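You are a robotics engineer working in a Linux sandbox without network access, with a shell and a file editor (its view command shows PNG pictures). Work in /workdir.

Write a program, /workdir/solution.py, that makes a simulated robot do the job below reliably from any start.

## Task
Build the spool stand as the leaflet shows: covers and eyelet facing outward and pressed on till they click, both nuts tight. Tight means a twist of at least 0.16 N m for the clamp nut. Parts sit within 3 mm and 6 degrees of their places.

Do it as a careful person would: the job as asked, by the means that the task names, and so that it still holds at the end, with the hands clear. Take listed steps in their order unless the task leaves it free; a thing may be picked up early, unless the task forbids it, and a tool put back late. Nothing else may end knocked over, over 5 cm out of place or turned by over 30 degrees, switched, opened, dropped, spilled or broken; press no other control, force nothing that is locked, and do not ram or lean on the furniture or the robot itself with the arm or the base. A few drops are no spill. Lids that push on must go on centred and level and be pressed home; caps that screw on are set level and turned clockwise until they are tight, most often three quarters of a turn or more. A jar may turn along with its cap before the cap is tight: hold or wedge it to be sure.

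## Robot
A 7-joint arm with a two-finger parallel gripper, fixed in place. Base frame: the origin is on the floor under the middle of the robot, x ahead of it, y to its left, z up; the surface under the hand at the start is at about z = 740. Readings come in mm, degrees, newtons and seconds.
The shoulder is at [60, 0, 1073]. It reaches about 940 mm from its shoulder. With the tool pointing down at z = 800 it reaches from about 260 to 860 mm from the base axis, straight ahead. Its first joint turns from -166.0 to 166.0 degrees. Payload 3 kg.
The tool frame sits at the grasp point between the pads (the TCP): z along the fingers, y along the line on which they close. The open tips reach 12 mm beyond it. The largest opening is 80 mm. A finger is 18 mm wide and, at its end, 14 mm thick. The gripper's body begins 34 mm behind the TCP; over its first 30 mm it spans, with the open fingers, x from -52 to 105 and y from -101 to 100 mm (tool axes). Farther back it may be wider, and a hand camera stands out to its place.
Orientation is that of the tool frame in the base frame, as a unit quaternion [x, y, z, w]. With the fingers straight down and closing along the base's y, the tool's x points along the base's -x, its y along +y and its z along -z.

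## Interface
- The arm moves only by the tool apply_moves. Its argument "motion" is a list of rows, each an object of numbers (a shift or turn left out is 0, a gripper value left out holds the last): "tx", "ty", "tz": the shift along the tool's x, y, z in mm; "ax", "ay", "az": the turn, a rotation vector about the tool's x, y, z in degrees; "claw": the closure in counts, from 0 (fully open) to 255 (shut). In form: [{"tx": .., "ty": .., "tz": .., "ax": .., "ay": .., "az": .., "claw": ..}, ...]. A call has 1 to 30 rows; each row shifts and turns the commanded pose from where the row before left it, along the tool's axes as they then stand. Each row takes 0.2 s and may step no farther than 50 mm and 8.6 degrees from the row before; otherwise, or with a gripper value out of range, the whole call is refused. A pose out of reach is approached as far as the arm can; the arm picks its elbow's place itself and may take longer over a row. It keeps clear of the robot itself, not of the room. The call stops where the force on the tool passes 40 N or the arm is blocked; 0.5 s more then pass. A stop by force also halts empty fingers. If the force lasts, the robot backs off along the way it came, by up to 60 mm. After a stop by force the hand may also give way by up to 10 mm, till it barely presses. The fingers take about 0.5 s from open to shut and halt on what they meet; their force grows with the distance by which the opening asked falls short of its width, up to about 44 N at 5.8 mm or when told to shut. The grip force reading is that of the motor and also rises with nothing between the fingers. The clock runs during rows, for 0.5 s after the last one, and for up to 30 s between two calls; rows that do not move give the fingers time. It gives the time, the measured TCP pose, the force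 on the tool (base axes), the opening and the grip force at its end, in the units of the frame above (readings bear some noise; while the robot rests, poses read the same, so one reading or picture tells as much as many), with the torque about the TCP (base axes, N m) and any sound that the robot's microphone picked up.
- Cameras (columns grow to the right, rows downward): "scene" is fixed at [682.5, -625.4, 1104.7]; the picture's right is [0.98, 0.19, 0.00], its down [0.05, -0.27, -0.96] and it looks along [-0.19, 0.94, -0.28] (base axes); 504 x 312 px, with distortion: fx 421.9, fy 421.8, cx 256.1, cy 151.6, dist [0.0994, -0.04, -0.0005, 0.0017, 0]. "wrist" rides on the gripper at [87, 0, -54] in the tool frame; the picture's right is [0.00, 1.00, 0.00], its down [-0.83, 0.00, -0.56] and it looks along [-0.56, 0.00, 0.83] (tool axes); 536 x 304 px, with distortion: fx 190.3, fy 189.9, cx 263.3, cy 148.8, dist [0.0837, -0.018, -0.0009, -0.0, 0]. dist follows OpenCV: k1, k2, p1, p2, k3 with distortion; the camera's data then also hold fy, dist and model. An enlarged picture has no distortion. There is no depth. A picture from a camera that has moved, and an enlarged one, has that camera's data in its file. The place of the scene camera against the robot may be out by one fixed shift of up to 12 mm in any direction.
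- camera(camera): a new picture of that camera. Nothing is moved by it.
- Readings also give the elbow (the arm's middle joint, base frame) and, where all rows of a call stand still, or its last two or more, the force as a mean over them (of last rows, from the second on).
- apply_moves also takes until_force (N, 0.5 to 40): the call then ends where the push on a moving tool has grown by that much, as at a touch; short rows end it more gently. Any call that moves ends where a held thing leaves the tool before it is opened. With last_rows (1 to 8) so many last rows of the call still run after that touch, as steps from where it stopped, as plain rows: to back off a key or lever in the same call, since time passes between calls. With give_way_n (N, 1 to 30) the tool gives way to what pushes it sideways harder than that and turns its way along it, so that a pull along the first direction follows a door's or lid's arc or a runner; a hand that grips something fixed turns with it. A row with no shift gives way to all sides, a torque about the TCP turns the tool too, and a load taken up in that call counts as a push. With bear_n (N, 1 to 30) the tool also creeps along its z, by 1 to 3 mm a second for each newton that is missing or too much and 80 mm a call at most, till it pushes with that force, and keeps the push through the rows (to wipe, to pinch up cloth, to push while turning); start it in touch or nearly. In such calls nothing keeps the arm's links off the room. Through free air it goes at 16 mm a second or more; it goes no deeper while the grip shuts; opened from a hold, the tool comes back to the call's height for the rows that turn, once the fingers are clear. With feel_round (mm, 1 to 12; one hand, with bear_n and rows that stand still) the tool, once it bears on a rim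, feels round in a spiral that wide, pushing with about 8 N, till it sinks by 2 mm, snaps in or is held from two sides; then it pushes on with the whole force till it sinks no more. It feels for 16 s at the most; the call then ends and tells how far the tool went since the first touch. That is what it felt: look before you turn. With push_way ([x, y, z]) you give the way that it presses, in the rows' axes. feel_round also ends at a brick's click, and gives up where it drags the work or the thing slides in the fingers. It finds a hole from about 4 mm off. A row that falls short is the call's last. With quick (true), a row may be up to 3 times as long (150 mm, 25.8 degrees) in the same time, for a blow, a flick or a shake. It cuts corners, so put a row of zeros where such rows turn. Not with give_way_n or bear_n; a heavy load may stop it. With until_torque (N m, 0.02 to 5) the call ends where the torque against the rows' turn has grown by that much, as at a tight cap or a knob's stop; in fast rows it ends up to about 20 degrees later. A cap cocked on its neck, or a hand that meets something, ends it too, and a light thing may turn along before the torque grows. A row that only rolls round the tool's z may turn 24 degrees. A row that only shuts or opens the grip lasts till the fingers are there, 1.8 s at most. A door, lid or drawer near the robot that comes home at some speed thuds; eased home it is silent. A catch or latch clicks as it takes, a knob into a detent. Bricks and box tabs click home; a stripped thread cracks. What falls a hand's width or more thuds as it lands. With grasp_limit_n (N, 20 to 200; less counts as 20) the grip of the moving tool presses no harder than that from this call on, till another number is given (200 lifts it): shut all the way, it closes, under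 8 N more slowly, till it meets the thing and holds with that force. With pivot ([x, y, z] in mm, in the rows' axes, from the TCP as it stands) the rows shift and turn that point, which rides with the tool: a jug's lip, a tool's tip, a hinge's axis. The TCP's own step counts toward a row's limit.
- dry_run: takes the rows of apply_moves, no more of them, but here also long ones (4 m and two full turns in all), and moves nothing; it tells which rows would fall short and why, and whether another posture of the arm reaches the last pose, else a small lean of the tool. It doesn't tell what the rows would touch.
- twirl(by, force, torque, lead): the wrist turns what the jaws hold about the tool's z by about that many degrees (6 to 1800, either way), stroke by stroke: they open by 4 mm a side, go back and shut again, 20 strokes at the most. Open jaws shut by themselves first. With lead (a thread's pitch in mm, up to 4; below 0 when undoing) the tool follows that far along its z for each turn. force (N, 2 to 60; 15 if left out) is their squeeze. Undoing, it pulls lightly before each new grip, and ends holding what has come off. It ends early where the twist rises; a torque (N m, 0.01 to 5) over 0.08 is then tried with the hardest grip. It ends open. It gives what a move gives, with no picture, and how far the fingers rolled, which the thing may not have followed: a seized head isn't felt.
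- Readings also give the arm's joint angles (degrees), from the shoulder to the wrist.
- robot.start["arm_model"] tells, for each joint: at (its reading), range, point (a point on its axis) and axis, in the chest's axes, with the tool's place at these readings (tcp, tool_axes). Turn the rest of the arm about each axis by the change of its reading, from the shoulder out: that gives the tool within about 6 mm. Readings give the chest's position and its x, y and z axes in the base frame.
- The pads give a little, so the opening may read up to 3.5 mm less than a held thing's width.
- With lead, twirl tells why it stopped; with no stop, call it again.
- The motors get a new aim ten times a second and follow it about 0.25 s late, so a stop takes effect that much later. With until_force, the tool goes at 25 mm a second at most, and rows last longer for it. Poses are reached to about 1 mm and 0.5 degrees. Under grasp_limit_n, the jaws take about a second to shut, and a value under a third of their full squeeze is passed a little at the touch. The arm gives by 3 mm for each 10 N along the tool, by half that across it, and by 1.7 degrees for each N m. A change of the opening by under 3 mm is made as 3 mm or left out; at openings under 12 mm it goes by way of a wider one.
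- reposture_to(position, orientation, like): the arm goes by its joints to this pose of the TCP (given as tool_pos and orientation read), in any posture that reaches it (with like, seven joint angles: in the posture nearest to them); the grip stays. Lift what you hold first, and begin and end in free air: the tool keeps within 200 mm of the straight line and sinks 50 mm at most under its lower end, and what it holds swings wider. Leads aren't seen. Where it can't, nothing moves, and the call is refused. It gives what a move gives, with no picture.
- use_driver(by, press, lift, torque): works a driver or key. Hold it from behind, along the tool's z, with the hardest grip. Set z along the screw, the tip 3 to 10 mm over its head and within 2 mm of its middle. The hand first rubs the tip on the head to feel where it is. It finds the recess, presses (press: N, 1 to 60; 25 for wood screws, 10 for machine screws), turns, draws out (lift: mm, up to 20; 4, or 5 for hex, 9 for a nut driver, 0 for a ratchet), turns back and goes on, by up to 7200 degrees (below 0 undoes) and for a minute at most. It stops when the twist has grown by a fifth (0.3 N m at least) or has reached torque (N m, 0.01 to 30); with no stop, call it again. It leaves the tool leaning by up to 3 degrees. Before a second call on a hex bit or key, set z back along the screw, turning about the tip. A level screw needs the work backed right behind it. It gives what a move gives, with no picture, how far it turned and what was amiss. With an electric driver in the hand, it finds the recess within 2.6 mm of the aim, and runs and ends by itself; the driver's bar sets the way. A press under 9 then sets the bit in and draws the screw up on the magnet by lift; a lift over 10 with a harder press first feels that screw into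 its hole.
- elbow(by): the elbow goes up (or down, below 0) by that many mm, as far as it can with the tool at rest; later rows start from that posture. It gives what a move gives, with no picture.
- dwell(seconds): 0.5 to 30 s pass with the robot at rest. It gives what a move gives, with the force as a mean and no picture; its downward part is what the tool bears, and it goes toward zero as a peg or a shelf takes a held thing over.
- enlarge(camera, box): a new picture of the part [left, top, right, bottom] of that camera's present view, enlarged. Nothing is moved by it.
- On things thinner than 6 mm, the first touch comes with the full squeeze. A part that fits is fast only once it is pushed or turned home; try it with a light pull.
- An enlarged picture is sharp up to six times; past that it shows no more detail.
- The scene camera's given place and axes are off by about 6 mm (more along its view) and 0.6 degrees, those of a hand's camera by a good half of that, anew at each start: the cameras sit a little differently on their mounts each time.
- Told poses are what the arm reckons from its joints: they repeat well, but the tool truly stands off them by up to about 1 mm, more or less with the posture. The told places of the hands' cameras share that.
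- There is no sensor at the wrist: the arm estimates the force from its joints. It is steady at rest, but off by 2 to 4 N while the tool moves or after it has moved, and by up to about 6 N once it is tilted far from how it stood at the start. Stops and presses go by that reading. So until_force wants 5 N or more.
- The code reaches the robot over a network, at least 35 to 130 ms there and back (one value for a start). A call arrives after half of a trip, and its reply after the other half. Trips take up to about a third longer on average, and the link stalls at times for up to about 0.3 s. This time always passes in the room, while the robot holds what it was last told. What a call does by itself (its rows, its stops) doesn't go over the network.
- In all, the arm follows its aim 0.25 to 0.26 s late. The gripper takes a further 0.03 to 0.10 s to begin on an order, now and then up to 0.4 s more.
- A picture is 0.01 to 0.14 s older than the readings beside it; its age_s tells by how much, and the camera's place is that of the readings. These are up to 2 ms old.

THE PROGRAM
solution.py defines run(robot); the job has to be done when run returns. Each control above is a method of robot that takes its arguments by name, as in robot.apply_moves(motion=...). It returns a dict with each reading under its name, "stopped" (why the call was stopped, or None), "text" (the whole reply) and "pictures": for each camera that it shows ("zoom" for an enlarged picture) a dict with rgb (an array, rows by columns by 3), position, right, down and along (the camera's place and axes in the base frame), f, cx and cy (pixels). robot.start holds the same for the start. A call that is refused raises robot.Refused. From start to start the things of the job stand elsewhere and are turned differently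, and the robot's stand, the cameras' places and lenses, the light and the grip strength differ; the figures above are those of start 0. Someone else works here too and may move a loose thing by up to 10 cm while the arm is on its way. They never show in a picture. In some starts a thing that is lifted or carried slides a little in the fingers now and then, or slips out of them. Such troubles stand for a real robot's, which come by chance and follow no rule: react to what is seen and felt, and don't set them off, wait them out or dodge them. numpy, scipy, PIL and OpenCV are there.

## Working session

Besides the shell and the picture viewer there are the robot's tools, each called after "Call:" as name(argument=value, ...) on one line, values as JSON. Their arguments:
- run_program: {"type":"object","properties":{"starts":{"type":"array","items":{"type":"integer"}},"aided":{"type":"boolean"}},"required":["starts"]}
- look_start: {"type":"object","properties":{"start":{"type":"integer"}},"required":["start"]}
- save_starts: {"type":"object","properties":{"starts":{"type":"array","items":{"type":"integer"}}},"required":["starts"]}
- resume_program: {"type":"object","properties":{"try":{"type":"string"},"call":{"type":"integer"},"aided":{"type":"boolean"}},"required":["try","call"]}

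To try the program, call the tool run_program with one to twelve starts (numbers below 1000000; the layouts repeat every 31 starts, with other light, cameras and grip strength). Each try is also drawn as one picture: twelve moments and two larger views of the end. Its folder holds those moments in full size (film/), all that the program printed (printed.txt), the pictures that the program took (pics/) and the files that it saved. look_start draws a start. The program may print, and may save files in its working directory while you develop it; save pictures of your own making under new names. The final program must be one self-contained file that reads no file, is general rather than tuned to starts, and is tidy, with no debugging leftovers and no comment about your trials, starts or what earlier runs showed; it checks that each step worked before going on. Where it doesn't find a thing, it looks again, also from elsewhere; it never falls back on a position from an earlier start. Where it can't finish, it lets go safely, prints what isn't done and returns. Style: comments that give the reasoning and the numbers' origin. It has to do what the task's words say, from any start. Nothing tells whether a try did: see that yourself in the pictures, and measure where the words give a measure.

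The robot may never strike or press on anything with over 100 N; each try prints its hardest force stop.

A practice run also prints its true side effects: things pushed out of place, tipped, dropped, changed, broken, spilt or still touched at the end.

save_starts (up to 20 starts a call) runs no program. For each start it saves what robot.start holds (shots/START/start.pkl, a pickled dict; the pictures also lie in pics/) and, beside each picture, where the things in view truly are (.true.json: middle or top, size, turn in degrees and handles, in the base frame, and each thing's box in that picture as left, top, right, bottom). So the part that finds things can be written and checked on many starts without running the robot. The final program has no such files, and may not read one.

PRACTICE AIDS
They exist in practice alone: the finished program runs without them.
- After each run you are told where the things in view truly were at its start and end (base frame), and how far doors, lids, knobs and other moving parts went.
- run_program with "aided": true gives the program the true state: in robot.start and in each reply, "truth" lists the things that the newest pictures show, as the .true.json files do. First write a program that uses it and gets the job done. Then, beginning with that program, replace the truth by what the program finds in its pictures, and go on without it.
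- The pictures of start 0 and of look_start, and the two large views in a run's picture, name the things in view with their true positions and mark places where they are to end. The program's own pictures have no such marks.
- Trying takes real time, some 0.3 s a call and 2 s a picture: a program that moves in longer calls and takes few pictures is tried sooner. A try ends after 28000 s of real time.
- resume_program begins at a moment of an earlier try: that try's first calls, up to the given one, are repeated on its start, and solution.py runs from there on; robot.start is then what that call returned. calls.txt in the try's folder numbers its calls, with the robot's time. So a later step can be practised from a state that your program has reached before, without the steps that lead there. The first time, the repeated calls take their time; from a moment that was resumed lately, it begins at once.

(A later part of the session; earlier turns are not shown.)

```bash
cd /workdir/dev; cat f_kinds.py g_plan.py
```

```text
from b_shapes import *  # build:drop


# ---------------------------------------------------------------- parts and ways to hold them

class Grasp:
    """The tool's pose in the part's frame, the width held, and the gap for each finger."""

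    def __init__(self, tool, width, gap, weakness=0.0, final=False):
        self.tool, self.width, self.gap = tool, width, gap
        self.weakness, self.final = weakness, final
        self.opening = min(80, round(width + 2 * gap, 1))
        self.intended, self.known = tool, True

    def fits(self, opening):
        """The pads give by up to 3.5 mm."""
        return -4 < opening - self.width < 2

    def slid(self, tool):
        """This grasp as it has turned out. Beyond 2.5 mm or 7 degrees the pads would be in the way."""
        off = inverse(self.intended) @ tool
        near = np.linalg.norm(off[:3, 3]) < 2.5 and np.linalg.norm(rotation_vector(off[:3, :3])) < 7
        grasp = Grasp(tool, self.width, self.gap, self.weakness, self.final and near)
        grasp.intended = self.intended
        return grasp


class Kind:
    """What the parts of one kind have in common.

    ups: the directions of the part that can be on top when it rests; the first is the usual one.
    grips: (axis, a point midway between the two faces, width, gap, mm2 of contact that do).
    finals: (axis, TCP, width, gap) of the grasps from above with which it is built in.
    rest: the height of the rest that the boards have for it.
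    holes: where both faces have one outline, the rims that only one shows, and the plate's middle.
    """

    def __init__(self, name, shape, count, ups, grips, finals, built_up=Y, round=False,
                 reversible=False, rest=0.0, holes=None):
        self.name, self.shape, self.count, self.ups = name, shape, count, [unit(u) for u in ups]
        self.grips, self.finals, self.built_up = grips, finals, built_up
        self.round, self.reversible, self.rest, self.holes = round, reversible, rest, holes

    def resting(self, up, yaw, place):
        """The pose of a part that has its own direction up on top, and its foot at place."""
        R = turn(Z, yaw) @ axes(x=X, z=up).T
        return pose(R, place - np.r_[(R @ self.shape.middle)[:2], (self.shape.hull @ up).min()])

    def twins(self, T):
        """The poses that can't be told from T. A round part on its side has its y on top."""
        poses = [T]
        if self.round and abs(T[2, 2]) > 0.7:
            poses = [T @ pose(turn(Z, a)) for a in range(0, 360, 15)]
        elif self.round:
            poses = [pose(axes(x=np.cross(Z, T[:3, 2]), z=T[:3, 2]), T[:3, 3])]
        if self.reversible:
            poses += [P @ turned(np.eye(4), turn(Y, 180), self.shape.middle) for P in poses]
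        return poses

    def patch_sides(self):
        """Ranges for the short and the long side of the patch that the part makes in a picture."""
        thin, wide, long = np.sort(np.ptp(self.shape.hull, axis=0))
        return (0.5 * (wide if self.round else thin) + 3, 1.3 * wide + 8), (0.6 * long, 1.2 * long + 12)

    def grasps(self):
        found = [Grasp(pose(axes(y=axis, z=-self.built_up), point), width, gap, final=True)
                 for axis, point, width, gap in self.finals]
        found += [grasp for grip in self.grips for grasp in self._leaning(*grip)]
        return found + [Grasp(g.tool @ pose(turn(Z, 180)), g.width, g.gap, g.weakness, g.final)
                        for g in found]

    def _leaning(self, axis, middle, width, gap, enough):
        """For each lean about the closing line, the TCPs at which the pads get a good hold.

        Worked out on a raster of half millimetres across that line.
        """
        plane = np.array([np.cross(axis, Z), Z])
        ticks = np.arange(-90, 91) / 2
        cells = np.dstack(np.meshgrid(ticks, ticks)).reshape(-1, 2)
        points = middle + cells @ plane

        def solid(at):
            return (self.shape.distance(points + at * axis) < 0).astype(np.float32)

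        def overlap(raster, outline, R):
            kernel = np.zeros((141, 141), np.float32)
            corners = np.array(outline) @ R[:, ::2].T @ plane.T
            cv2.fillConvexPoly(kernel, cv2.convexHull((corners * 2 + 70.5).astype(np.int32)), 1)
            return cv2.filter2D(raster.reshape(181, 181), -1, kernel,
                                borderType=cv2.BORDER_CONSTANT).ravel() / 4

        faces = [solid(s * (width / 2 - 0.35)) for s in (-1, 1)]
        blocked = np.max([solid(s * (width / 2 + d)) for s in (-1, 1)
                          for d in np.linspace(0.6, gap + FINGER, 6)], axis=0)
        pad = np.array([(s * x, z) for x, z in PAD_OUTLINE for s in (-1, 1)])
        path = np.vstack([pad + 1.1 * unit(pad), [(-11, -32), (11, -32)]])
        for angle in range(0, 360, 3):
            R = axes(y=axis, z=turn(axis, angle) @ -Z)
            ups = [up for up in self.ups if abs(up @ axis) < 0.2 and -R[:, 2] @ up > 0.44]
            # Only a grasp that serves for two ways of resting needs a finely chosen lean.
            if not ups or len(ups) == 1 and angle % 15:
                continue
            hold = np.minimum(*(overlap(face, pad, R) for face in faces)) / enough
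            free = overlap(blocked, path, R) < 0.1
            free &= points @ R[:, 2] - (self.shape.hull @ R[:, 2]).min() < 31
            tips = np.array([points @ up + (pad @ R[:, ::2].T @ up).min()
                             - (self.shape.hull @ up).min() for up in ups])
            astray = np.linalg.norm(cells + 6 * plane @ R[:, 2], axis=1)
            merit = np.minimum(hold, 1) + 0.015 * tips.sum(0) - 0.001 * astray ** 2
            chosen = {np.where(ok, merit, -99).argmax() for floor in (-2.5, 1.3, 3)
                      if (ok := free & (hold > 0.45) & (tips.min(0) > floor)).any()}
            for i in sorted(chosen):
                yield Grasp(pose(R, points[i]), width, gap,
                            3 * max(0, 1 - hold[i]) + 0.8 * (gap < 2) + 10 / enough)


# The notch takes one finger with 1.2 mm to spare on each side. Nothing else on a cover can be
# gripped lengthwise, as a quarter turn about its length needs.
NOTCH = (8.6 + 57) / 2, 57 - 8.6, 1.3
KINDS = [
    Kind("rail", RAIL, 2, [Z, Y, (0, 0.13, -1)],
         [(X, (0, 6, 8), 60, 4, 70)]
         + [(X, (s * NOTCH[0], 29, 2.4), *NOTCH[1:], 30) for s in (-1, 1)]
         + [(Y, (x, 12.05, 9), 23.7, 4, 70) for x in (-20, 0, 20)]
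         + [(Y, (x, 30.05, 2.4), 35.3, 4, 50) for x in (-48, 48)],
         # A pad right over the notch, which is as wide as it is, would wedge in it.
         [(Z, (x, 27.5, 6.65), 13.3, 3.5) for x in (-6, 6)]),
    Kind("bearing", BEARING, 4, [Z, Y], [(X, (0, 0, 3.5), 21.8, 3, 34)],
         [(X, (0, 6.5, 7), 21.8, 2.5)], round=True, reversible=True, rest=3.5),
    Kind("cover", COVER, 2, [Z, Y, -Z],
         [(X, (s * NOTCH[0], 17, 2.5), *NOTCH[1:], 32) for s in (-1, 1)]
         + [(Y, (x, 17.65, 2.5), 35.3, 4, 60) for x in (-42, 42)],
         [(X, (s * NOTCH[0], 27, 2.5), *NOTCH[1:]) for s in (-1, 1)],
         rest=8, holes=(COVER_HOLES, 2.5)),
    Kind("bar", BAR, 1, [Z], [(Y, (0, 0, 4), 15.8, 4, 90)], [(Y, (0, 0, 13.4), 15.8, 4)],
         built_up=Z, reversible=True, rest=6),
    Kind("nut", NUT, 2, [Z, Y, -Z], [(X, (0, 0, 8), 23.5, 4, 45)], [(X, (0, 0, 16.4), 23.5, 4)],
         built_up=Z, round=True),
    Kind("guide", GUIDE, 1, [Z, Y, -Z],
         [(X, (0, 24, 5), 21.8, 4, 80), (X, (0, 45, 5), 23.8, 4, 42), (Y, (0, 28.6, 5), 56.6, 4, 42)],
         [(X, (0, 48, 5), 23.8, 4), (Z, (0, 46, 5), 9.8, 4)], holes=(GUIDE_MOUTH, 5)),
    Kind("eyelet", EYELET, 1, [Z, Y, -Z], [(X, (0, 0, 11.5), 15.9, 3.5, 32)],
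         [(X, (0, 6.3, 16.8), 15.9, 3)], round=True)]
from d_arm import *  # build:drop
from f_kinds import *  # build:drop


# ---------------------------------------------------------------- room to move, and regrasps

class Heights:
    """The height of everything on the table, in cells of 2 mm."""

    CORNER = np.array([-200, -800])

    def __init__(self, z=None):
        self.z = np.full((750, 1000), TABLE, np.float32) if z is None else z.copy()

    def cells(self, points):
        index = ((points[..., :2] - self.CORNER) / 2 + 0.5).astype(int)
        return np.clip(index[..., 0], 0, 749), np.clip(index[..., 1], 0, 999)

    def at(self, points):
        return self.z[self.cells(points)]

    def add(self, shape, T):
        for corners in shape.corners:
            corners = apply(T, corners)
            (i0, i1), (j0, j1) = self.cells(np.array([corners.min(0), corners.max(0)]))
            xy = np.moveaxis(np.mgrid[i0:i1 + 1, j0:j1 + 1], 0, 2) * 2 + self.CORNER
            rim, faces = ConvexHull(corners[:, :2]).equations, ConvexHull(corners).equations
            faces = faces[faces[:, 2] > 0.2]
            top = (-(xy @ faces[:, :2].T + faces[:, 3]) / faces[:, 2]).min(2)
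            top = np.where((xy @ rim[:, :2].T + rim[:, 2]).max(2) < 0.8, top, 0)
            patch = self.z[i0:i1 + 1, j0:j1 + 1]
            patch[:] = np.maximum(patch, np.minimum(top, corners[:, 2].max()))

    def widened(self, cells):
        disc = cv2.getStructuringElement(cv2.MORPH_ELLIPSE, (2 * cells + 1,) * 2)
        return Heights(cv2.dilate(self.z, disc))

    def gaps(self, poses, points):
        """For each pose, the least height of its points over what lies under them."""
        least = [np.zeros(0)]
        for i in range(0, len(poses), 200):
            some = poses[i:i + 200]
            placed = points @ some[:, :3, :3].transpose(0, 2, 1) + some[:, None, :3, 3]
            least.append((placed[..., 2] - self.at(placed)).min(1))
        return np.concatenate(least)


def stand_off(tool):
    """Where the tool waits over a grasp: far enough back to look and to turn."""
    return shifted(tool, -18 * tool[..., :3, 2] + 27 * Z)


class Planner:
    """Finds the cheapest chain of picks and set-downs that ends with a part built in.

    The hand is too bulky to turn a part through a right angle at one lean, so such a part is
    picked up leaning one way, stood up leaning the other way, and taken anew from above.
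    """

    def __init__(self, reach, heights, rests, boards):
        self.reach, self.heights, self.boards = reach, heights, boards
        cluttered = Heights(np.maximum(heights.z, rests.z))
        # The tips may come within 2 mm of things, the hand's body within 6 mm. When a part is
        # taken from its rest, they have to reach in where that rest may be.
        self.near, self.near_rests, self.wide = heights.widened(1), cluttered.widened(1), cluttered.widened(3)
        self.spots = {}

    def hand_cost(self, tools, slack=0.0):
        """Grows as the hand's body comes near things and the arm near its limits.

        It is dear to pass under 3 mm over anything, and out of the question under 1 mm less slack.
        """
        strain = np.maximum(self.reach.strain(tools), self.reach.strain(
            np.array([stand_off(T) for T in tools]).reshape(-1, 4, 4)))
        gap = np.where(strain < 1.2 + 0.03 * slack, 99.0, -99)
        if len(tools):
            lowest = np.argsort(HAND_POINTS @ tools[0, 2, :3])
            for some in np.split(HAND_POINTS[lowest], [30]):
                ok = gap > 1 - slack
                gap[ok] = np.minimum(gap[ok], self.wide.gaps(tools[ok], some))
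        cost = (3 * strain ** 2 + 60 * np.maximum(strain - 1, 0)
                + 3 * np.exp(1 - np.maximum(gap, 0) / 3) + 5 * np.maximum(3 - gap, 0))
        return np.where(gap > 1 - slack, cost, np.inf)

    def cost(self, poses, grasp, slack=0.0, as_found=False):
        """The same for a grasp on a part at each of the poses, the fingers included."""
        tools = poses @ grasp.tool
        cost = np.where(tools[:, 2, 2] < -0.42, grasp.weakness + 0.5 * (1 + tools[:, 2, 2]), np.inf)
        ok = np.isfinite(cost)
        cost[ok] += self.hand_cost(tools[ok], slack)
        ok = np.isfinite(cost)
        tips = fingers(round(grasp.opening)).points
        gap = (self.near if as_found else self.near_rests).gaps(tools[ok], tips)
        cost[ok] += np.where(gap > -0.3 - 0.4 * slack,
                             np.exp(0.7 - np.maximum(gap, -1)) + 10 * np.maximum(0.7 - gap, 0), np.inf)
        return cost

    def placements(self, kind, k):
        """Poses on free parts of the boards for the k-th way of resting, and their costs.

        Most lie near an edge, where the camera or the box behind it can hang below the board.
        """
        if (kind, k) not in self.spots:
            up, rng = kind.ups[k], np.random.default_rng(k)
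            places = rng.uniform(-1, 1, (9000, 2)) * (130, 150)
            for i, half in enumerate((130, 150)):
                places[i::3, i] = np.sign(places[i::3, i]) * (half - rng.uniform(8, 40, 3000))
            rests = np.array([kind.resting(up, a, BOARD_THICK * Z) for a in range(0, 360, 10)])
            poses = rests[rng.integers(0, len(rests), len(places))]
            poses[:, :2, 3] += places
            # The part may overhang, if the middle 60 % of its feet and 8 mm round them don't.
            rest = kind.resting(up, 0, np.zeros(3))
            points = apply(rest, np.vstack([kind.shape.hull, kind.shape.points[::4]]))
            feet = 0.6 * points[points[:, 2] < 1]
            feet = apply(inverse(rest), box(*np.sort(feet, axis=0)[[0, -1], :2].T, (0,)))
            outermost = abs(feet @ poses[:, :2, :3].transpose(0, 2, 1) + poses[:, None, :2, 3]).max(1)
            poses = np.vstack([board @ poses[(outermost < (122, 142)).all(1)] for board in self.boards])
            shadow = apply(inverse(rest), np.vstack([points[::4] * (0.5, 0.5, 0), points * (1, 1, 0)]))
            for some in np.split(shadow, [12]):
                poses = poses[self.wide.gaps(poses, some) > -1]
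            far = np.linalg.norm(poses[:, :2, 3] - self.reach.shoulder[:2], axis=1)
            keep = np.argsort(abs(far - 560) + rng.uniform(0, 400, len(far)))[:1500]
            self.spots[kind, k] = poses[keep], 1 + (abs(far[keep] - 560) / 250) ** 2
        return self.spots[kind, k]

    def plan(self, kind, T, goals, shunned=(), held=None):
        """The cost, the pose to take the part in, the grasp, and where to set it down.

        With no place to set it down, it is to be built in. goals: the poses that count as that.
        shunned: grasps that have failed. held: the grasp, if the part is in the hand already.
        """
        grasps, twins = kind.grasps + [held] * bool(held), np.array(kind.twins(T))
        if held:
            picks = np.array([[0 if g is held else np.inf] for g in grasps])
        else:
            picks = np.array([self.cost(twins, g, as_found=True) + 2 * shunned.count(g) for g in grasps])
        first = picks.min(1)
        # With the camera on the inner side, the part hides the place that it goes to.
        togo = np.array([self.hand_cost(goals @ g.tool).min() + 1.0 * (g.tool[2, 0] < -0.5)
                         if g.final else np.inf for g in grasps])
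        onward, best, tables = [None] * len(grasps), (np.inf,), {}
        for depth in range(4):
            i = (first + togo).argmin()
            if first[i] + togo[i] + 2 * depth < best[0]:
                best = (first[i] + togo[i] + 2 * depth, twins[picks[i].argmin()], grasps[i], onward[i])
            if best[0] < 5 + 6 * depth or depth == 3 or np.isinf(first).all():
                break
            before = togo.copy()
            for k, up in enumerate(kind.ups):
                suits = [j for j, g in enumerate(grasps) if -g.tool[:3, 2] @ up > 0.42]
                leads_on = [j for j in suits if np.isfinite(before[j])]
                if not leads_on or k == 2 and T[2, :3] @ up < 0.5:
                    continue
                poses, value = self.placements(kind, k)
                for j in suits:
                    if (k, j) not in tables:
                        tables[k, j] = self.cost(poses, grasps[j])
                value = value + np.min([tables[k, j] + before[j] for j in leads_on], axis=0)
                for j in suits:
                    total = tables[k, j] + value
                    if len(total) and total.min() < togo[j]:
                        togo[j], onward[j] = total.min(), poses[total.argmin()]
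        if len(best) > 1:
            return best
        if held:
            return np.inf, T, held, self.any_spot(kind, held)
        return self.any_way(kind, twins, picks)

    def any_way(self, kind, twins, picks):
        """Where no chain is seen to the end: a pick that at least gets the part into the open."""
        for i in np.argsort(picks.min(1))[:np.isfinite(picks.min(1)).sum()][:6]:
            try:
                return np.inf, twins[picks[i].argmin()], kind.grasps[i], self.any_spot(kind, kind.grasps[i])
            except Setback:
                continue
        raise Setback(f"no way to take the {kind.name}")

    def any_spot(self, kind, held):
        """The easiest way to set a held part down, if need be a few mm short of the board."""
        spots = [self.placements(kind, k) for k, up in enumerate(kind.ups) if -held.tool[:3, 2] @ up > 0.42]
        for lift in (0, 2, 4, 7, 11) if spots else ():
            poses = np.vstack([poses for poses, _ in spots]) + np.outer(np.r_[lift * Z, 0], (0, 0, 0, 1))
            cost = self.cost(poses, held) + np.concatenate([value for _, value in spots])
            if np.isfinite(cost).any():
                return poses[cost.argmin()]
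        raise Setback(f"no place to set the {kind.name} down")
```

```bash
cd /workdir/dev; cat h_cell.py
```

```text
from e_find import *  # build:drop
from g_plan import *  # build:drop


# ---------------------------------------------------------------- the table, as far as it is known

class Part:
    """A part and its last known pose. seat: its pose on the base, once it is built in."""

    def __init__(self, kind, T, views=()):
        self.kind, self.shape, self.pose, self.views = kind, kind.shape, T, list(views)
        self.seat, self.shunned = None, []

    @property
    def middle(self):
        return apply(self.pose, self.shape.middle)


class Cell:
    """Knows where things are, looks at them with the hand's camera, and gets about among them."""

    def __init__(self, robot):
        self.robot, self.arm = robot, Arm(robot)
        picture = robot.start["pictures"]["wrist"]
        self.lens = picture["f"], np.array([picture["cx"], picture["cy"]]), picture["dist"]
        self.frame = np.array(picture["rgb"].shape[1::-1], float)
        self.camera = inverse(self.arm.pose) @ View(picture).told
        self.mount, self.grey = np.eye(4), None
        self.boards, self.base, self.leaflet, self.parts = [], None, None, []
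        self.fixed, self.rests = Heights(), Heights()
        self.held = self.grasp = None
        self.surveyed = self.bumped = False
        self.last_seen = {}    # by kind, where a part was before it went missing
        self.phantoms = []    # places where the fingers found nothing to hold

    # ---- pictures

    def picture(self, middle, half_width):
        half = self.frame / self.frame[0] * np.clip(half_width, self.frame[0] / 12, self.frame[0] / 2)
        middle = np.clip(middle, half, self.frame - half)
        corners = np.clip(np.r_[middle - half, middle + half], 0, np.tile(self.frame, 2))
        reply = self.robot.enlarge(camera="wrist", box=corners.tolist())
        view = View(reply["pictures"]["zoom"], self.mount)
        view.add_screen(fingers(round(self.arm.opening)), self.arm.pose, 1.2 if self.parts else 4)
        return view

    def close_up(self, points, border=6):
        """An enlarged picture that takes in the points and some mm round them."""
        f, centre, (k1, k2, *_) = self.lens
        local = apply(inverse(self.arm.pose @ self.camera @ self.mount), points)
        depth = np.maximum(local[:, 2:], 20)
        rays = np.clip(local[:, :2] / depth, -1.4, 1.4)
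        square = (rays ** 2).sum(1, keepdims=True)
        pixels = np.clip(centre + f * rays * (1 + k1 * square + k2 * square ** 2), 0, self.frame)
        half = np.ptp(pixels, axis=0) / 2 + border * f / depth.mean()
        return self.picture((pixels.min(0) + pixels.max(0)) / 2,
                            (half * self.frame[0] / self.frame).max())

    def overview(self, tiles=True):
        """The whole picture, and the part of it above the fingers at twice the size."""
        views = [self.picture(self.frame / 2, self.frame[0] / 2)]
        spots = box((0.34, 0.66), (0.25, 0.53), (0,))[:, :2] if tiles else []
        return views + [self.picture(self.frame * spot, self.frame[0] / 4) for spot in spots]

    def look_down_on(self, point, height):
        """Puts the camera over the point, the fingers out of the way on its far side, if it can."""
        azimuth, heights = heading(point - self.arm.reach.shoulder), self.heights().widened(8)
        for back, side in itertools.product(range(0, 300, 40), (0, 40, -40)):
            R = upright(azimuth + side) @ turn(Y, 14)
            T = pose(R, np.r_[point[:2], TABLE + height] - (back - 20) * turn(Z, azimuth) @ X)
            if self.arm.reach.strain(T)[0] < 0.7 and self.room([T], heights) > 15:
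                self.travel(T, None if self.held else 80)
                return True
        return False

    # ---- room

    def heights(self, without=None):
        heights = Heights(self.fixed.z)
        if self.base is not None:
            heights.add(BASE, self.base)
        for part in self.parts:
            if part not in (without, self.held):
                heights.add(part.shape, part.pose)
        return heights

    def screens(self, subject=None):
        """The things that may hide a part or the base."""
        things = [(p.shape, p.pose, 0.7) for p in self.parts if p is not subject]
        if subject is None:
            return [t for t in things if np.linalg.norm(t[1][:3, 3] - self.base[:3, 3]) < 250]
        things = [t for t in things if np.linalg.norm(t[1][:3, 3] - subject.middle) < 160]
        return things + [(BASE, self.base, 0.3)]

    def room(self, tools, heights):
        points = [HAND_POINTS, fingers(round(self.arm.opening)).points]
        if self.held:
            points.append(apply(inverse(self.grasp.tool), self.held.shape.points))
        return heights.gaps(np.array(tools), np.vstack(points)).min()

    def travel(self, goal, opening=None):
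        """Goes to goal by the lowest way that is free, so that a part that slips can't fall far."""
        arm, heights = self.arm, self.heights().widened(5)
        if opening is not None and abs(opening - arm.opening) > 1:
            arm.jaws(opening)
        ways = itertools.product((0, 15, 30, 50, 80, 120, 170, 240), (0, 60, 130, 220))
        for rise, bow in sorted(ways, key=lambda w: w[0] + 0.3 * w[1]):
            low = min(arm.place[2], goal[2, 3]) + rise
            start, end = (shifted(T, max(0, low - T[2, 3]) * Z) for T in (arm.pose, goal))
            path = [start] + arm.sweep(start, end, bow)
            spare = arm.reach.posture(np.array(path))[0]
            if (self.room(path, heights) > 10 and spare.max() < 410
                    and spare.min() > min(5, spare[0] - 1)):
                break
        else:
            raise Setback("no free way")
        self.move(path + [goal], still=1)
        if np.linalg.norm(arm.place - goal[:3, 3]) > 6:
            raise Setback("the arm fell short")

    def move(self, poses, **options):
        done = self.arm.follow(poses, **options)
        self.carry()
        if not done:
            self.bumped = "force" in self.arm.reply["stopped"]
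            raise Setback(self.arm.reply["stopped"])

    def carry(self):
        if self.held:
            self.held.pose = self.arm.pose @ inverse(self.grasp.tool)

    # ---- the first look round

    def survey(self):
        """Finds the boards, the base, the leaflet and the parts, and how the camera sits."""
        self.mount, self.parts = np.eye(4), []
        views = self.find_furniture()
        self.find_mount(views)
        self.fixed = Heights()
        for board in self.boards:
            self.fixed.add(BOARD, board)
        self.mark_leaflet(views)
        self.mark_clutter(views, "cloth")
        places = [T[:3, 3] + out * level(T[:3, 3]) for out in (0, 110, -110) for T in self.boards]
        close = []
        for i, place in enumerate(places + [self.base[:3, 3]]):
            fresh = self.glance(place, 230, views)
            views, close = fresh[:1] + views, close + fresh
            if i > 0 and len(self.parts) == sum(k.count for k in KINDS):
                break
        for view, part in itertools.product(close, self.parts):
            if not part.kind.rest:
                view.add_screen(part.shape, part.pose, 3)
        for board in self.boards:
            self.mark_clutter(close, "wood", board)
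        self.surveyed = True

    def find_furniture(self):
        """Swings round at the start's height till the boards and the base between them are seen."""
        scene = View(self.robot.start["pictures"]["scene"])
        wood = np.argwhere(colour_mask(scene, "wood", table_colour([scene])))[:, ::-1]
        wood = scene.on_plane(wood, TABLE)
        wood = wood[np.linalg.norm(wood[:, :2], axis=1) < 1000]
        ahead = heading(wood.mean(0) if len(wood) else self.arm.place)
        views = []
        for aside in (-25, 5, 35, 65, -55):
            azimuth = ahead + aside
            self.travel(pose(upright(azimuth) @ turn(Y, 14), turn(Z, azimuth) @ (570, 0, TABLE + 295)))
            views += self.overview(tiles=False)
            if len(views) >= 3:
                self.grey = table_colour(views)
                self.boards = find_boards(views, self.grey)
                if len(self.boards) == 2:
                    base, quality = find_base(views, np.mean(self.boards, axis=0)[:3, 3])
                    LOG('base', ahead, base[:3, 3].round(), round(quality, 2))  # build:dev
                    if quality > 0.3:
                        self.base = base
                        self.mark_leaflet(views)
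                        return views
        raise Setback("the boards and the base weren't found")

    def mark_leaflet(self, views):
        middle = np.mean(self.boards, axis=0)[:3, 3]
        out = level(np.cross(Z, self.boards[0][:3, 3] - self.boards[1][:3, 3]))
        out *= np.sign(out @ middle)
        self.leaflet, quality = find_leaflet(views, middle + 190 * out, heading(out) - 90)
        LOG('leaflet', self.leaflet[:3, 3].round(), round(quality, 2))  # build:dev
        # Its sheet has a thickness, and its foot a lip.
        for forward in (0, 4):
            self.fixed.add(LEAFLET, self.leaflet @ pose(p=-forward * Y))

    def find_mount(self, views):
        """Turns the wrist over the base: what seems to swing round shows how the camera sits."""
        toward = level(self.base[:3, 3] - self.arm.reach.shoulder)
        close = []
        for spin in (-100, -20, 60, 140, 175):
            T = pose(upright(heading(toward) + spin), self.base[:3, 3] + 125 * Z)
            T = shifted(T, -55 * toward)
            if self.arm.reach.strain(T)[0] < 1 and self.room([T], self.heights().widened(10)) > 10:
                self.travel(T, 80)
                close.append(self.close_up(apply(self.base, BASE.hull), 10))
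        if len(close) < 3:
            raise Setback("no room to look round the base")
        mount, base = rough_mount(close, self.base)
        for view in views:
            view.pose = view.told @ mount
        things = [[BASE, base]] + [[BOARD, fit(BOARD, T, views, LEVEL, (8, 5, 3))[0]] for T in self.boards]
        mount = calibrate(close + views, things, mount)
        LOG('mount', mount[:3, 3].round(2), rotation_vector(mount[:3, :3]).round(2), 'base', things[0][1][:3, 3].round(1), round(heading(things[0][1][:, 0]), 1), [round(match(BASE, things[0][1], [v]), 2) for v in close])  # build:dev
        if np.median([match(BASE, things[0][1], [view]) for view in close]) < 0.5:
            raise Setback("the pictures of the base don't agree")
        self.mount, (base, *self.boards) = mount, (T for _, T in things)
        self.base = base_way_round(base, close)

    def mark_clutter(self, views, colour, board=None):
        """Raises the map under cloth, or where a board shows no wood: there it has rests."""
        points = box(np.arange(-200, 1300, 2), np.arange(-800, 1200, 2), (TABLE + BOARD_THICK,))
        if board is not None:
            points = apply(board, grid((122, 142), 1.4)) + BOARD_THICK * Z
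        seen, coloured = np.zeros((2, len(points)))
        for view in views:
            pixels = view.project(points).round().astype(int)
            inside = view.inside(pixels)
            at = pixels[inside, 1], pixels[inside, 0]
            seen[inside] += view.open[at]
            coloured[inside] += colour_mask(view, colour, self.grey)[at]
        marks = Heights(np.zeros_like(self.fixed.z))
        marks.z[marks.cells(points[(seen > 0) & ((coloured > 0.5 * seen) == (board is None))])] = 1
        marks.z = cv2.morphologyEx(marks.z, cv2.MORPH_OPEN, np.ones((3, 3) if board is not None else (7, 7)))
        if board is None:
            self.fixed.z = np.maximum(self.fixed.z, marks.widened(5).z * (TABLE + 100))
        else:
            self.rests.z = np.maximum(self.rests.z, marks.z * (TABLE + BOARD_THICK + FIXTURE))

    def ground(self, points):
        """The height of the table, board or base plate under the points; near an edge, the lower."""
        z = np.full(len(points), TABLE)
        plates = [(self.base, (82, 97), PLATE)] + [(T, (127, 147), BOARD_THICK) for T in self.boards]
        for T, half, top in plates:
            z[(abs(apply(inverse(T), points)[:, :2]) < half).all(1)] = TABLE + top
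        return z

    def find_parts(self, kind, fresh, earlier=(), doubt=0.0):
        """Adds the parts of a kind that the fresh pictures show and that aren't known yet."""
        tried, found = [], []
        missing = kind.count - sum(p.kind is kind for p in self.parts)
        seeds = blobs(fresh, kind.name, self.grey, TABLE + 16, *kind.patch_sides()) if missing else []
        for seed, view in seeds:
            known = [(p.shape, p.pose, 4) for p in self.parts] + [(LEAFLET, self.leaflet, 8)]
            if kind.name == "nut":
                known.append((BASE, self.base, 6))
            if (any(np.linalg.norm(seed - other) < 6 + 0.4 * kind.shape.radius for other in tried)
                    or any(shape.hides(apply(inverse(T), view.eye), apply(inverse(T), [seed]), grow)[0]
                           for shape, T, grow in known)
                    or min(np.linalg.norm(seed - T[:3, 3]) for T in self.boards) > 330):
                continue
            tried.append(seed)
            near = self.close_up(circle(seed, kind.shape.radius, 12), 10)
            others = [v for v in seeing(earlier, seed, 0) if np.linalg.norm(v.eye - near.eye) > 80]
            screens = self.screens(Part(kind, pose(p=seed)))
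            T, merit = recognise(kind, seed, near, others[:3], self.grey, self.ground, screens)
            LOG(' seed', kind.name, seed[:2].round(), round(merit, 2), None if T is None else (apply(T, kind.shape.middle).round(1), T[2, :3].round(2)))  # build:dev
            merit -= 0.15 * sum(np.linalg.norm(seed - place) < 20 for place in self.phantoms)
            # Black and white are no sure signs, so more is asked of nuts and covers.
            if merit > {"nut": 0.7, "cover": 0.55}.get(kind.name, 0.47) - doubt:
                found.append((merit, Part(kind, T, [near])))
        for _, part in sorted(found, key=lambda f: -f[0]):
            if missing and all(np.linalg.norm(part.middle - p.middle) > 10 for p in self.parts):
                self.parts.append(part)
                missing -= 1

    # ---- looking again

    def locate(self, part, span=5):
        """Corrects a loose part's pose from where the hand is; False if it isn't within span."""
        view = self.close_up(apply(part.pose, part.shape.hull), span + 3)
        kind, screens = part.kind, self.screens(part)
        T, quality = fit_resting(kind, part.pose, [view], screens, span, 0.3 if span <= 5 else 1.5)
        if part.views and span <= 5:
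            both = fit_resting(kind, T, [view] + part.views, screens, 1.5, 0.3)[0]
            # The newest picture has the last word, since the arm's errors change with its posture.
            both, agreed = fit(part.shape, both, [view], (1, 1, 0.1, 0.05, 0.05, 1), (0.7, 0.5), screens)
            if agreed > quality - 0.06:
                T = both
        T, quality = bed(kind, right_way_round(kind, T, view, screens), view, self.ground, screens)
        KEEP('locate', view, kind=part.kind.name, T=part.pose, found=T, tool=self.arm.pose, opening=self.arm.opening, grey=self.grey)  # build:dev
        SHOW('locate', view, [(part.shape, T)], screens)  # build:dev
        if kind.name in COLOURS:
            quality *= 0.45 + 0.55 * colour_share(kind, T, view, self.grey)
        LOG('  locate', part.kind.name, span, round(quality, 2), (apply(T, part.shape.middle) - part.middle).round(1), apply(T, part.shape.middle).round(1), T[2, :3].round(2))  # build:dev
        if quality < (0.42 if span <= 5 else 0.55):
            return False
        part.pose, part.views = kind.twins(T)[0], [view] + part.views[-1:] * (span <= 5)
        return True

    def forget(self, part):
        """Strikes off a part that isn't where it was taken to be; the search for it starts there."""
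        self.parts.remove(part)
        self.last_seen[part.kind] = part.middle
        if part is self.held:
            self.held = self.grasp = None

    def place_base(self, T):
        self.base = T
        for part in self.parts:
            if part.seat is not None:
                part.pose = T @ part.seat

    def locate_base(self, around):
        """Corrects the base's pose from where the hand is, and returns the picture."""
        view = self.close_up(circle(around, 70, 8), 0)
        flat = pose(turn(Z, heading(self.base[:, 0])), (*self.base[:2, 3], TABLE))
        start = scan(BASE, [flat], grid(6, 0.75), [view], 0.75)[0]
        T, quality = best_fit(BASE, [flat, start], [view], (2, 2, 0.3, 0.1, 0.1, 1.5),
                              (2, 1.5, 1, 0.7, 0.5), self.screens())
        LOG('  base', round(quality, 2), (T[:3, 3] - self.base[:3, 3]).round(2), rotation_vector(T[:3, :3] @ self.base[:3, :3].T).round(2), round(T[2, 3], 2))  # build:dev
        if quality < 0.4:
            SHOW('nobase', view, [(BASE, T)], self.screens())  # build:dev
            self.find_base_again()
            raise Setback("the base wasn't where it had been")
        self.place_base(T)
        return view

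    def find_base_again(self):
        self.move([shifted(self.arm.pose, 40 * Z)])
        self.look_down_on(self.base[:3, 3], 230)
        views = self.overview(tiles=False)
        T, quality = find_base(views, self.base[:3, 3])
        LOG('  base again', round(quality, 2), T[:3, 3].round(), heading(T[:, 0]))  # build:dev
        if quality > 0.25:
            self.place_base(T if T[:3, 0] @ self.base[:3, 0] > 0 else T @ pose(turn(Z, 180)))

    def glance(self, place, height=190, earlier=(), doubt=0.0):
        """Looks down on a place and brings the list of parts up to date. Returns the pictures."""
        if not self.look_down_on(place, height):
            return []
        fresh = self.overview()
        for part in list(self.parts):
            if part.seat is None and part is not self.held and self.is_gone(part, fresh):
                LOG('  gone', part.kind.name)  # build:dev
                self.forget(part)
        for kind in KINDS:
            self.find_parts(kind, fresh, earlier, doubt)
        return fresh

    def search(self, kind):
        """Looks over the table, first where one was last seen, till all parts of a kind are known.

        A part that is still missing after a round is accepted on a poorer likeness.
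        """
        point = self.last_seen.pop(kind, self.base[:3, 3])
        middles = sorted((T[:3, 3] for T in self.boards + [self.base]),
                         key=lambda p: np.linalg.norm(p - point))
        around = [point + far * turn(Z, a) @ level(point)
                  for far, count in ((90, 3), (240, 6)) for a in range(0, 360, 360 // count)]
        ends = [p + out * level(p) for p in middles for out in (120, -120)]
        earlier = []
        for doubt, places in ((0, [point] + around[:3] + middles + around[3:]), (0.13, [point] + ends)):
            for place in places:
                earlier += self.glance(place, 190, earlier, doubt)[:1]
                if sum(p.kind is kind for p in self.parts) == kind.count:
                    return

    def is_gone(self, part, views):
        """Whether one of the pictures gives a clear sight of the part's place, and it is empty."""
        for view in seeing(views, part.middle, 0):
            edges = view.visible_edges(part.shape, part.pose, self.screens(part))[0]
            if (view.inside(view.project(apply(part.pose, part.shape.hull))).all()
                    and len(edges) > 0.3 * len(part.shape.points)
                    and view.scale(part.middle) * part.shape.radius > 12):
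                return colour_share(part.kind, part.pose, view, self.grey) < 0.3
        return False
```

```bash
cd /workdir/dev; cat i_hand.py k_run.py
```

```text
from h_cell import *  # build:drop


# ---------------------------------------------------------------- picking up and setting down

GIVE = 0.4    # mm by which the arm gives for each newton, measured by pressing on a board


class Hand(Cell):
    """Takes parts, carries them and sets them down, and gets out again when that goes wrong."""

    def __init__(self, robot):
        super().__init__(robot)
        self.way_out = []    # the places that lead out of the tight place the fingers are in
        self.push = 0

    def planner(self, part=None):
        return Planner(self.arm.reach, self.heights(part), self.rests, self.boards)

    # ---- careful moves

    def approach(self, goal, way, legs):
        """Comes to goal along way, halting at these distances before it.

        Joints that keep turning one way lag evenly, so each leg makes up for the one before.
        """
        self.way_out.insert(0, self.arm.place)
        for left in legs:
            self.move([shifted(goal, -left * way)], step=4, until_force=9)

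    def creep(self, goal, way, limit, step=1.2, slack=np.inf):
        """Goes along way to goal, or till the push reaches limit. Returns how far is left.

        The force is only read at rest, since it is off by up to 4 N while the arm moves.
        A push from the side shifts the aim, so that a part in a bore isn't strained. A part
        that bears on a rim with more than slack to go is rubbed round in widening circles.
        """
        arm, aim = self.arm, goal[:3, 3].copy()
        arm.nudge(0.5 * way, still=3)
        zero, push, radii = arm.force, 0, [0.7, 1.0, 1.3, 1.7, 2.2]
        for _ in range(50):
            left = (aim - arm.place) @ way
            miss = aim - arm.place - left * way
            if left > slack and push > 2.8 and radii:
                LOG('   wiggle', round(left, 1), round(push, 1))  # build:dev
                self.rub(way, radii.pop(0), max(0, push - 3.5) * 0.25)
            elif left < 0.3 or push > limit:
                break
            else:
                arm.nudge(min(step, left + 0.3) * way + 0.3 * miss, still=3)
            self.check_hold()
            push = (zero - arm.force) @ way
            aside = arm.force - zero + push * way
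            if np.linalg.norm(aside) > 1.8:
                aim += 0.07 * aside
            TRACE('   .', round((aim - arm.place) @ way, 1), miss.round(1), round(push, 1), aside.round(1))  # build:dev
        self.carry()
        self.push = push
        return (aim - arm.place) @ way

    def rub(self, way, radius, back=0.0):
        arm = self.arm
        ring = circle((0, 0, 0), radius, 10) @ axes(x=np.cross(way, arm.pose[:3, 1]), z=way).T
        arm.follow([shifted(arm.pose, p - back * way) for p in [0 * way, *ring, ring[0], 0 * way]],
                   still=3)

    def ease(self, way):
        """Takes off all but 1 N of the push. Across the tool the arm gives half as much."""
        if self.push > 1.5:
            give = GIVE * (0.5 + 0.5 * abs(way @ self.arm.pose[:3, 2]))
            self.arm.nudge(-way * (self.push - 1) * give, still=1)
        self.carry()

    def get_out(self):
        """Goes back the way it came, giving up a leg on which something holds it."""
        for place in self.way_out:
            self.arm.nudge(place - self.arm.place, step=5, until_force=12)
        self.way_out = []
        self.carry()

    # ---- holding

    def check_hold(self):
        if self.held and not self.grasp.fits(self.arm.opening):
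            raise Setback(f"the {self.held.kind.name} has slipped")

    def pick(self, part, T, grasp):
        """Takes a part as it lies at T, unless a last look shows that it needs a new plan."""
        arm = self.arm
        self.travel(stand_off(T @ grasp.tool), min(80, grasp.opening + 14))
        if not (self.locate(part) or self.locate(part, 22)):
            return self.forget(part)
        part.pose = min(part.kind.twins(part.pose), key=lambda P: swing(P, T))
        if np.linalg.norm(part.middle - apply(T, part.shape.middle)) > 5 or swing(part.pose, T) > 12:
            return
        if part.kind.round and abs(T[2, 2]) > 0.7:
            spin = signed_angle(part.pose[:3, 0], T[:3, 0], part.pose[:3, 2])
            part.pose = part.pose @ pose(turn(Z, spin))
        tool = part.pose @ grasp.tool
        part.views = []
        part.shunned.append(grasp)
        self.move([shifted(tool, -19 * tool[:3, 2])], opening=grasp.opening)
        self.approach(tool, tool[:3, 2], (15, 11, 5, 0))
        slip = inverse(tool) @ arm.pose
        arm.jaws(0)
        LOG('  grip', round(arm.opening - grasp.width, 1), arm.reply['grasp_force'], slip[:3, 3].round(2), rotation_vector(slip[:3, :3]).round(1), arm.force, arm.joints)  # build:dev
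        if not grasp.fits(arm.opening):
            arm.jaws(max(grasp.opening, arm.opening + 5))
            # After two misses the part is looked for anew, and a likeness here counts for less.
            if len(part.shunned) > 1:
                self.phantoms.append(part.middle)
                self.forget(part)
            raise Setback(f"the fingers missed the {part.kind.name}")
        # The pads set the part square and midway between them; the rest of the error stays.
        slip = pose(turn(Y, rotation_vector(slip[:3, :3])[1]), slip[:3, 3] * (1, 0, 1))
        self.held, self.grasp = part, grasp.slid(grasp.tool @ slip)
        self.way_out = []
        part.shunned.pop()
        self.move([shifted(arm.pose, 10 * Z)], step=4)
        self.move([shifted(arm.pose, 20 * Z)], still=1)
        self.check_hold()

    def inspect(self):
        """Finds how the held part really lies in the fingers."""
        self.check_hold()
        part, tool = self.held, self.arm.pose
        view = self.close_up(apply(part.pose, part.shape.hull), 7)
        view.screens += [s for s in self.screens(part) if s[0] is not BASE and s[1][2, 3] < tool[2, 3]
                         and np.linalg.norm(s[1][:3, 3] - tool[:3, 3]) < 90]
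        KEEP('inspect', view, kind=part.kind.name, T=part.pose, tool=tool, opening=self.arm.opening)  # build:dev
        T, quality = in_fingers(part.shape, part.pose, tool, view)
        SHOW('inspect', view, [(part.shape, T)])  # build:dev
        if quality < 0.3:
            self.grasp.known = False
            raise Setback(f"can't make out the {part.kind.name} in the hand")
        self.grasp = self.grasp.slid(inverse(right_way_round(part.kind, T, view)) @ tool)
        self.carry()

    def let_go(self):
        """Opens just enough, waits for a round part to stop rocking, and draws the fingers back."""
        arm, opening = self.arm, self.grasp.opening
        self.carry()
        self.held = self.grasp = None
        arm.send([{"claw": arm.counts(opening)}] + [{"tz": 0}] * 5)
        back = arm.place - 20 * arm.pose[:3, 2]
        self.way_out = [back, back + 25 * Z]
        self.get_out()

    def put_down(self, target):
        part = self.held
        self.travel(shifted(target @ self.grasp.tool, 28 * Z))
        self.inspect()
        if np.isinf(self.planner(part).cost(target[None], self.grasp, slack=1.5)[0]):
            LOG('  spot no longer suits')  # build:dev
            return
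        tool = target @ self.grasp.tool
        self.approach(tool, -Z, (8, 2.5))
        self.creep(shifted(tool, -4 * Z), -Z, 2, 0.9)
        self.ease(-Z)
        LOG('  put', (part.pose[:3, 3] - target[:3, 3]).round(2), rotation_vector(part.pose[:3, :3] @ target[:3, :3].T).round(1), self.arm.joints)  # build:dev
        self.let_go()
        part.pose = shifted(target, (part.pose[:3, 3] - target[:3, 3]) * (1, 1, 0))

    def put_away(self):
        """Lowers the held part onto a board by feel, however it lies in the fingers."""
        part = self.held
        tool = self.planner(part).any_spot(part.kind, self.grasp) @ self.grasp.tool
        self.travel(shifted(tool, 28 * Z))
        self.grasp.width = self.arm.opening + 1
        self.creep(shifted(tool, -1 * Z), -Z, 2)
        self.ease(-Z)
        self.let_go()
        self.forget(part)

    def fetch(self, kind, goals):
        """Ends holding a part of the kind in a way that lets it be built in at one of the goals."""
        if self.held and not (self.held.kind is kind and self.grasp.known):
            self.put_away()
        part = self.held
        for _ in range(12):
            if part not in self.parts:
                if kind in self.last_seen or not self.loose(kind):
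                    self.search(kind)
                if not self.loose(kind):
                    raise Setback(f"no {kind.name} in sight")
                part = min(self.loose(kind), key=lambda p: np.linalg.norm(p.middle - goals[0][:3, 3])
                           + 500 * len(p.shunned))
            try:
                cost, T, grasp, onward = self.planner(part).plan(kind, part.pose, goals, part.shunned,
                                                                 self.grasp)
            except Setback:
                # The part may lie otherwise than it seemed to.
                if not self.held:
                    self.forget(part)
                raise
            LOG(' plan', kind.name, round(cost, 1), 'w', grasp.width, 'tcp', grasp.tool[:3, 3].round(1), 'z', grasp.tool[:3, 2].round(2), 'cam', (T @ grasp.tool)[2, 0].round(2), 'to', None if onward is None else (onward[:3, 3].round(), onward[2, :3].round()))  # build:dev
            if not self.held:
                self.pick(part, T, grasp)
            if self.held and onward is None:
                return part
            if self.held:
                self.put_down(onward)
        raise Setback(f"no good hold on the {kind.name}")

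    def loose(self, kind):
        return [p for p in self.parts if p.kind is kind and p.seat is None]

    def recover(self):
        """After a setback: notes a part that has left the fingers, and gets them clear.

        If the hand was stopped by something, that may have been moved, so it looks there.
        """
        bumped, place = self.bumped, self.arm.place
        if self.held and self.arm.opening < 2:
            self.carry()
            self.forget(self.held)
        elif self.held and not self.grasp.fits(self.arm.opening):
            self.grasp.known = False
        elif not self.held and self.arm.opening > 2 and self.arm.reply["grasp_force"] > 5:
            self.arm.jaws(self.arm.opening + 7)
        self.get_out()
        self.bumped = False
        if bumped and self.parts:
            self.glance(place)
from j_job import *  # build:drop


def run(robot):
    builder = Builder(robot)
    try:
        builder.build()
    except Exception as trouble:
        print(f"Giving up: {trouble}")
    builder.withdraw()
    left = [seat.kind.name for seat in builder.seats if not seat.done]
    print("Not built in: " + ", ".join(left) if left else "The spool stand is built.")
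```

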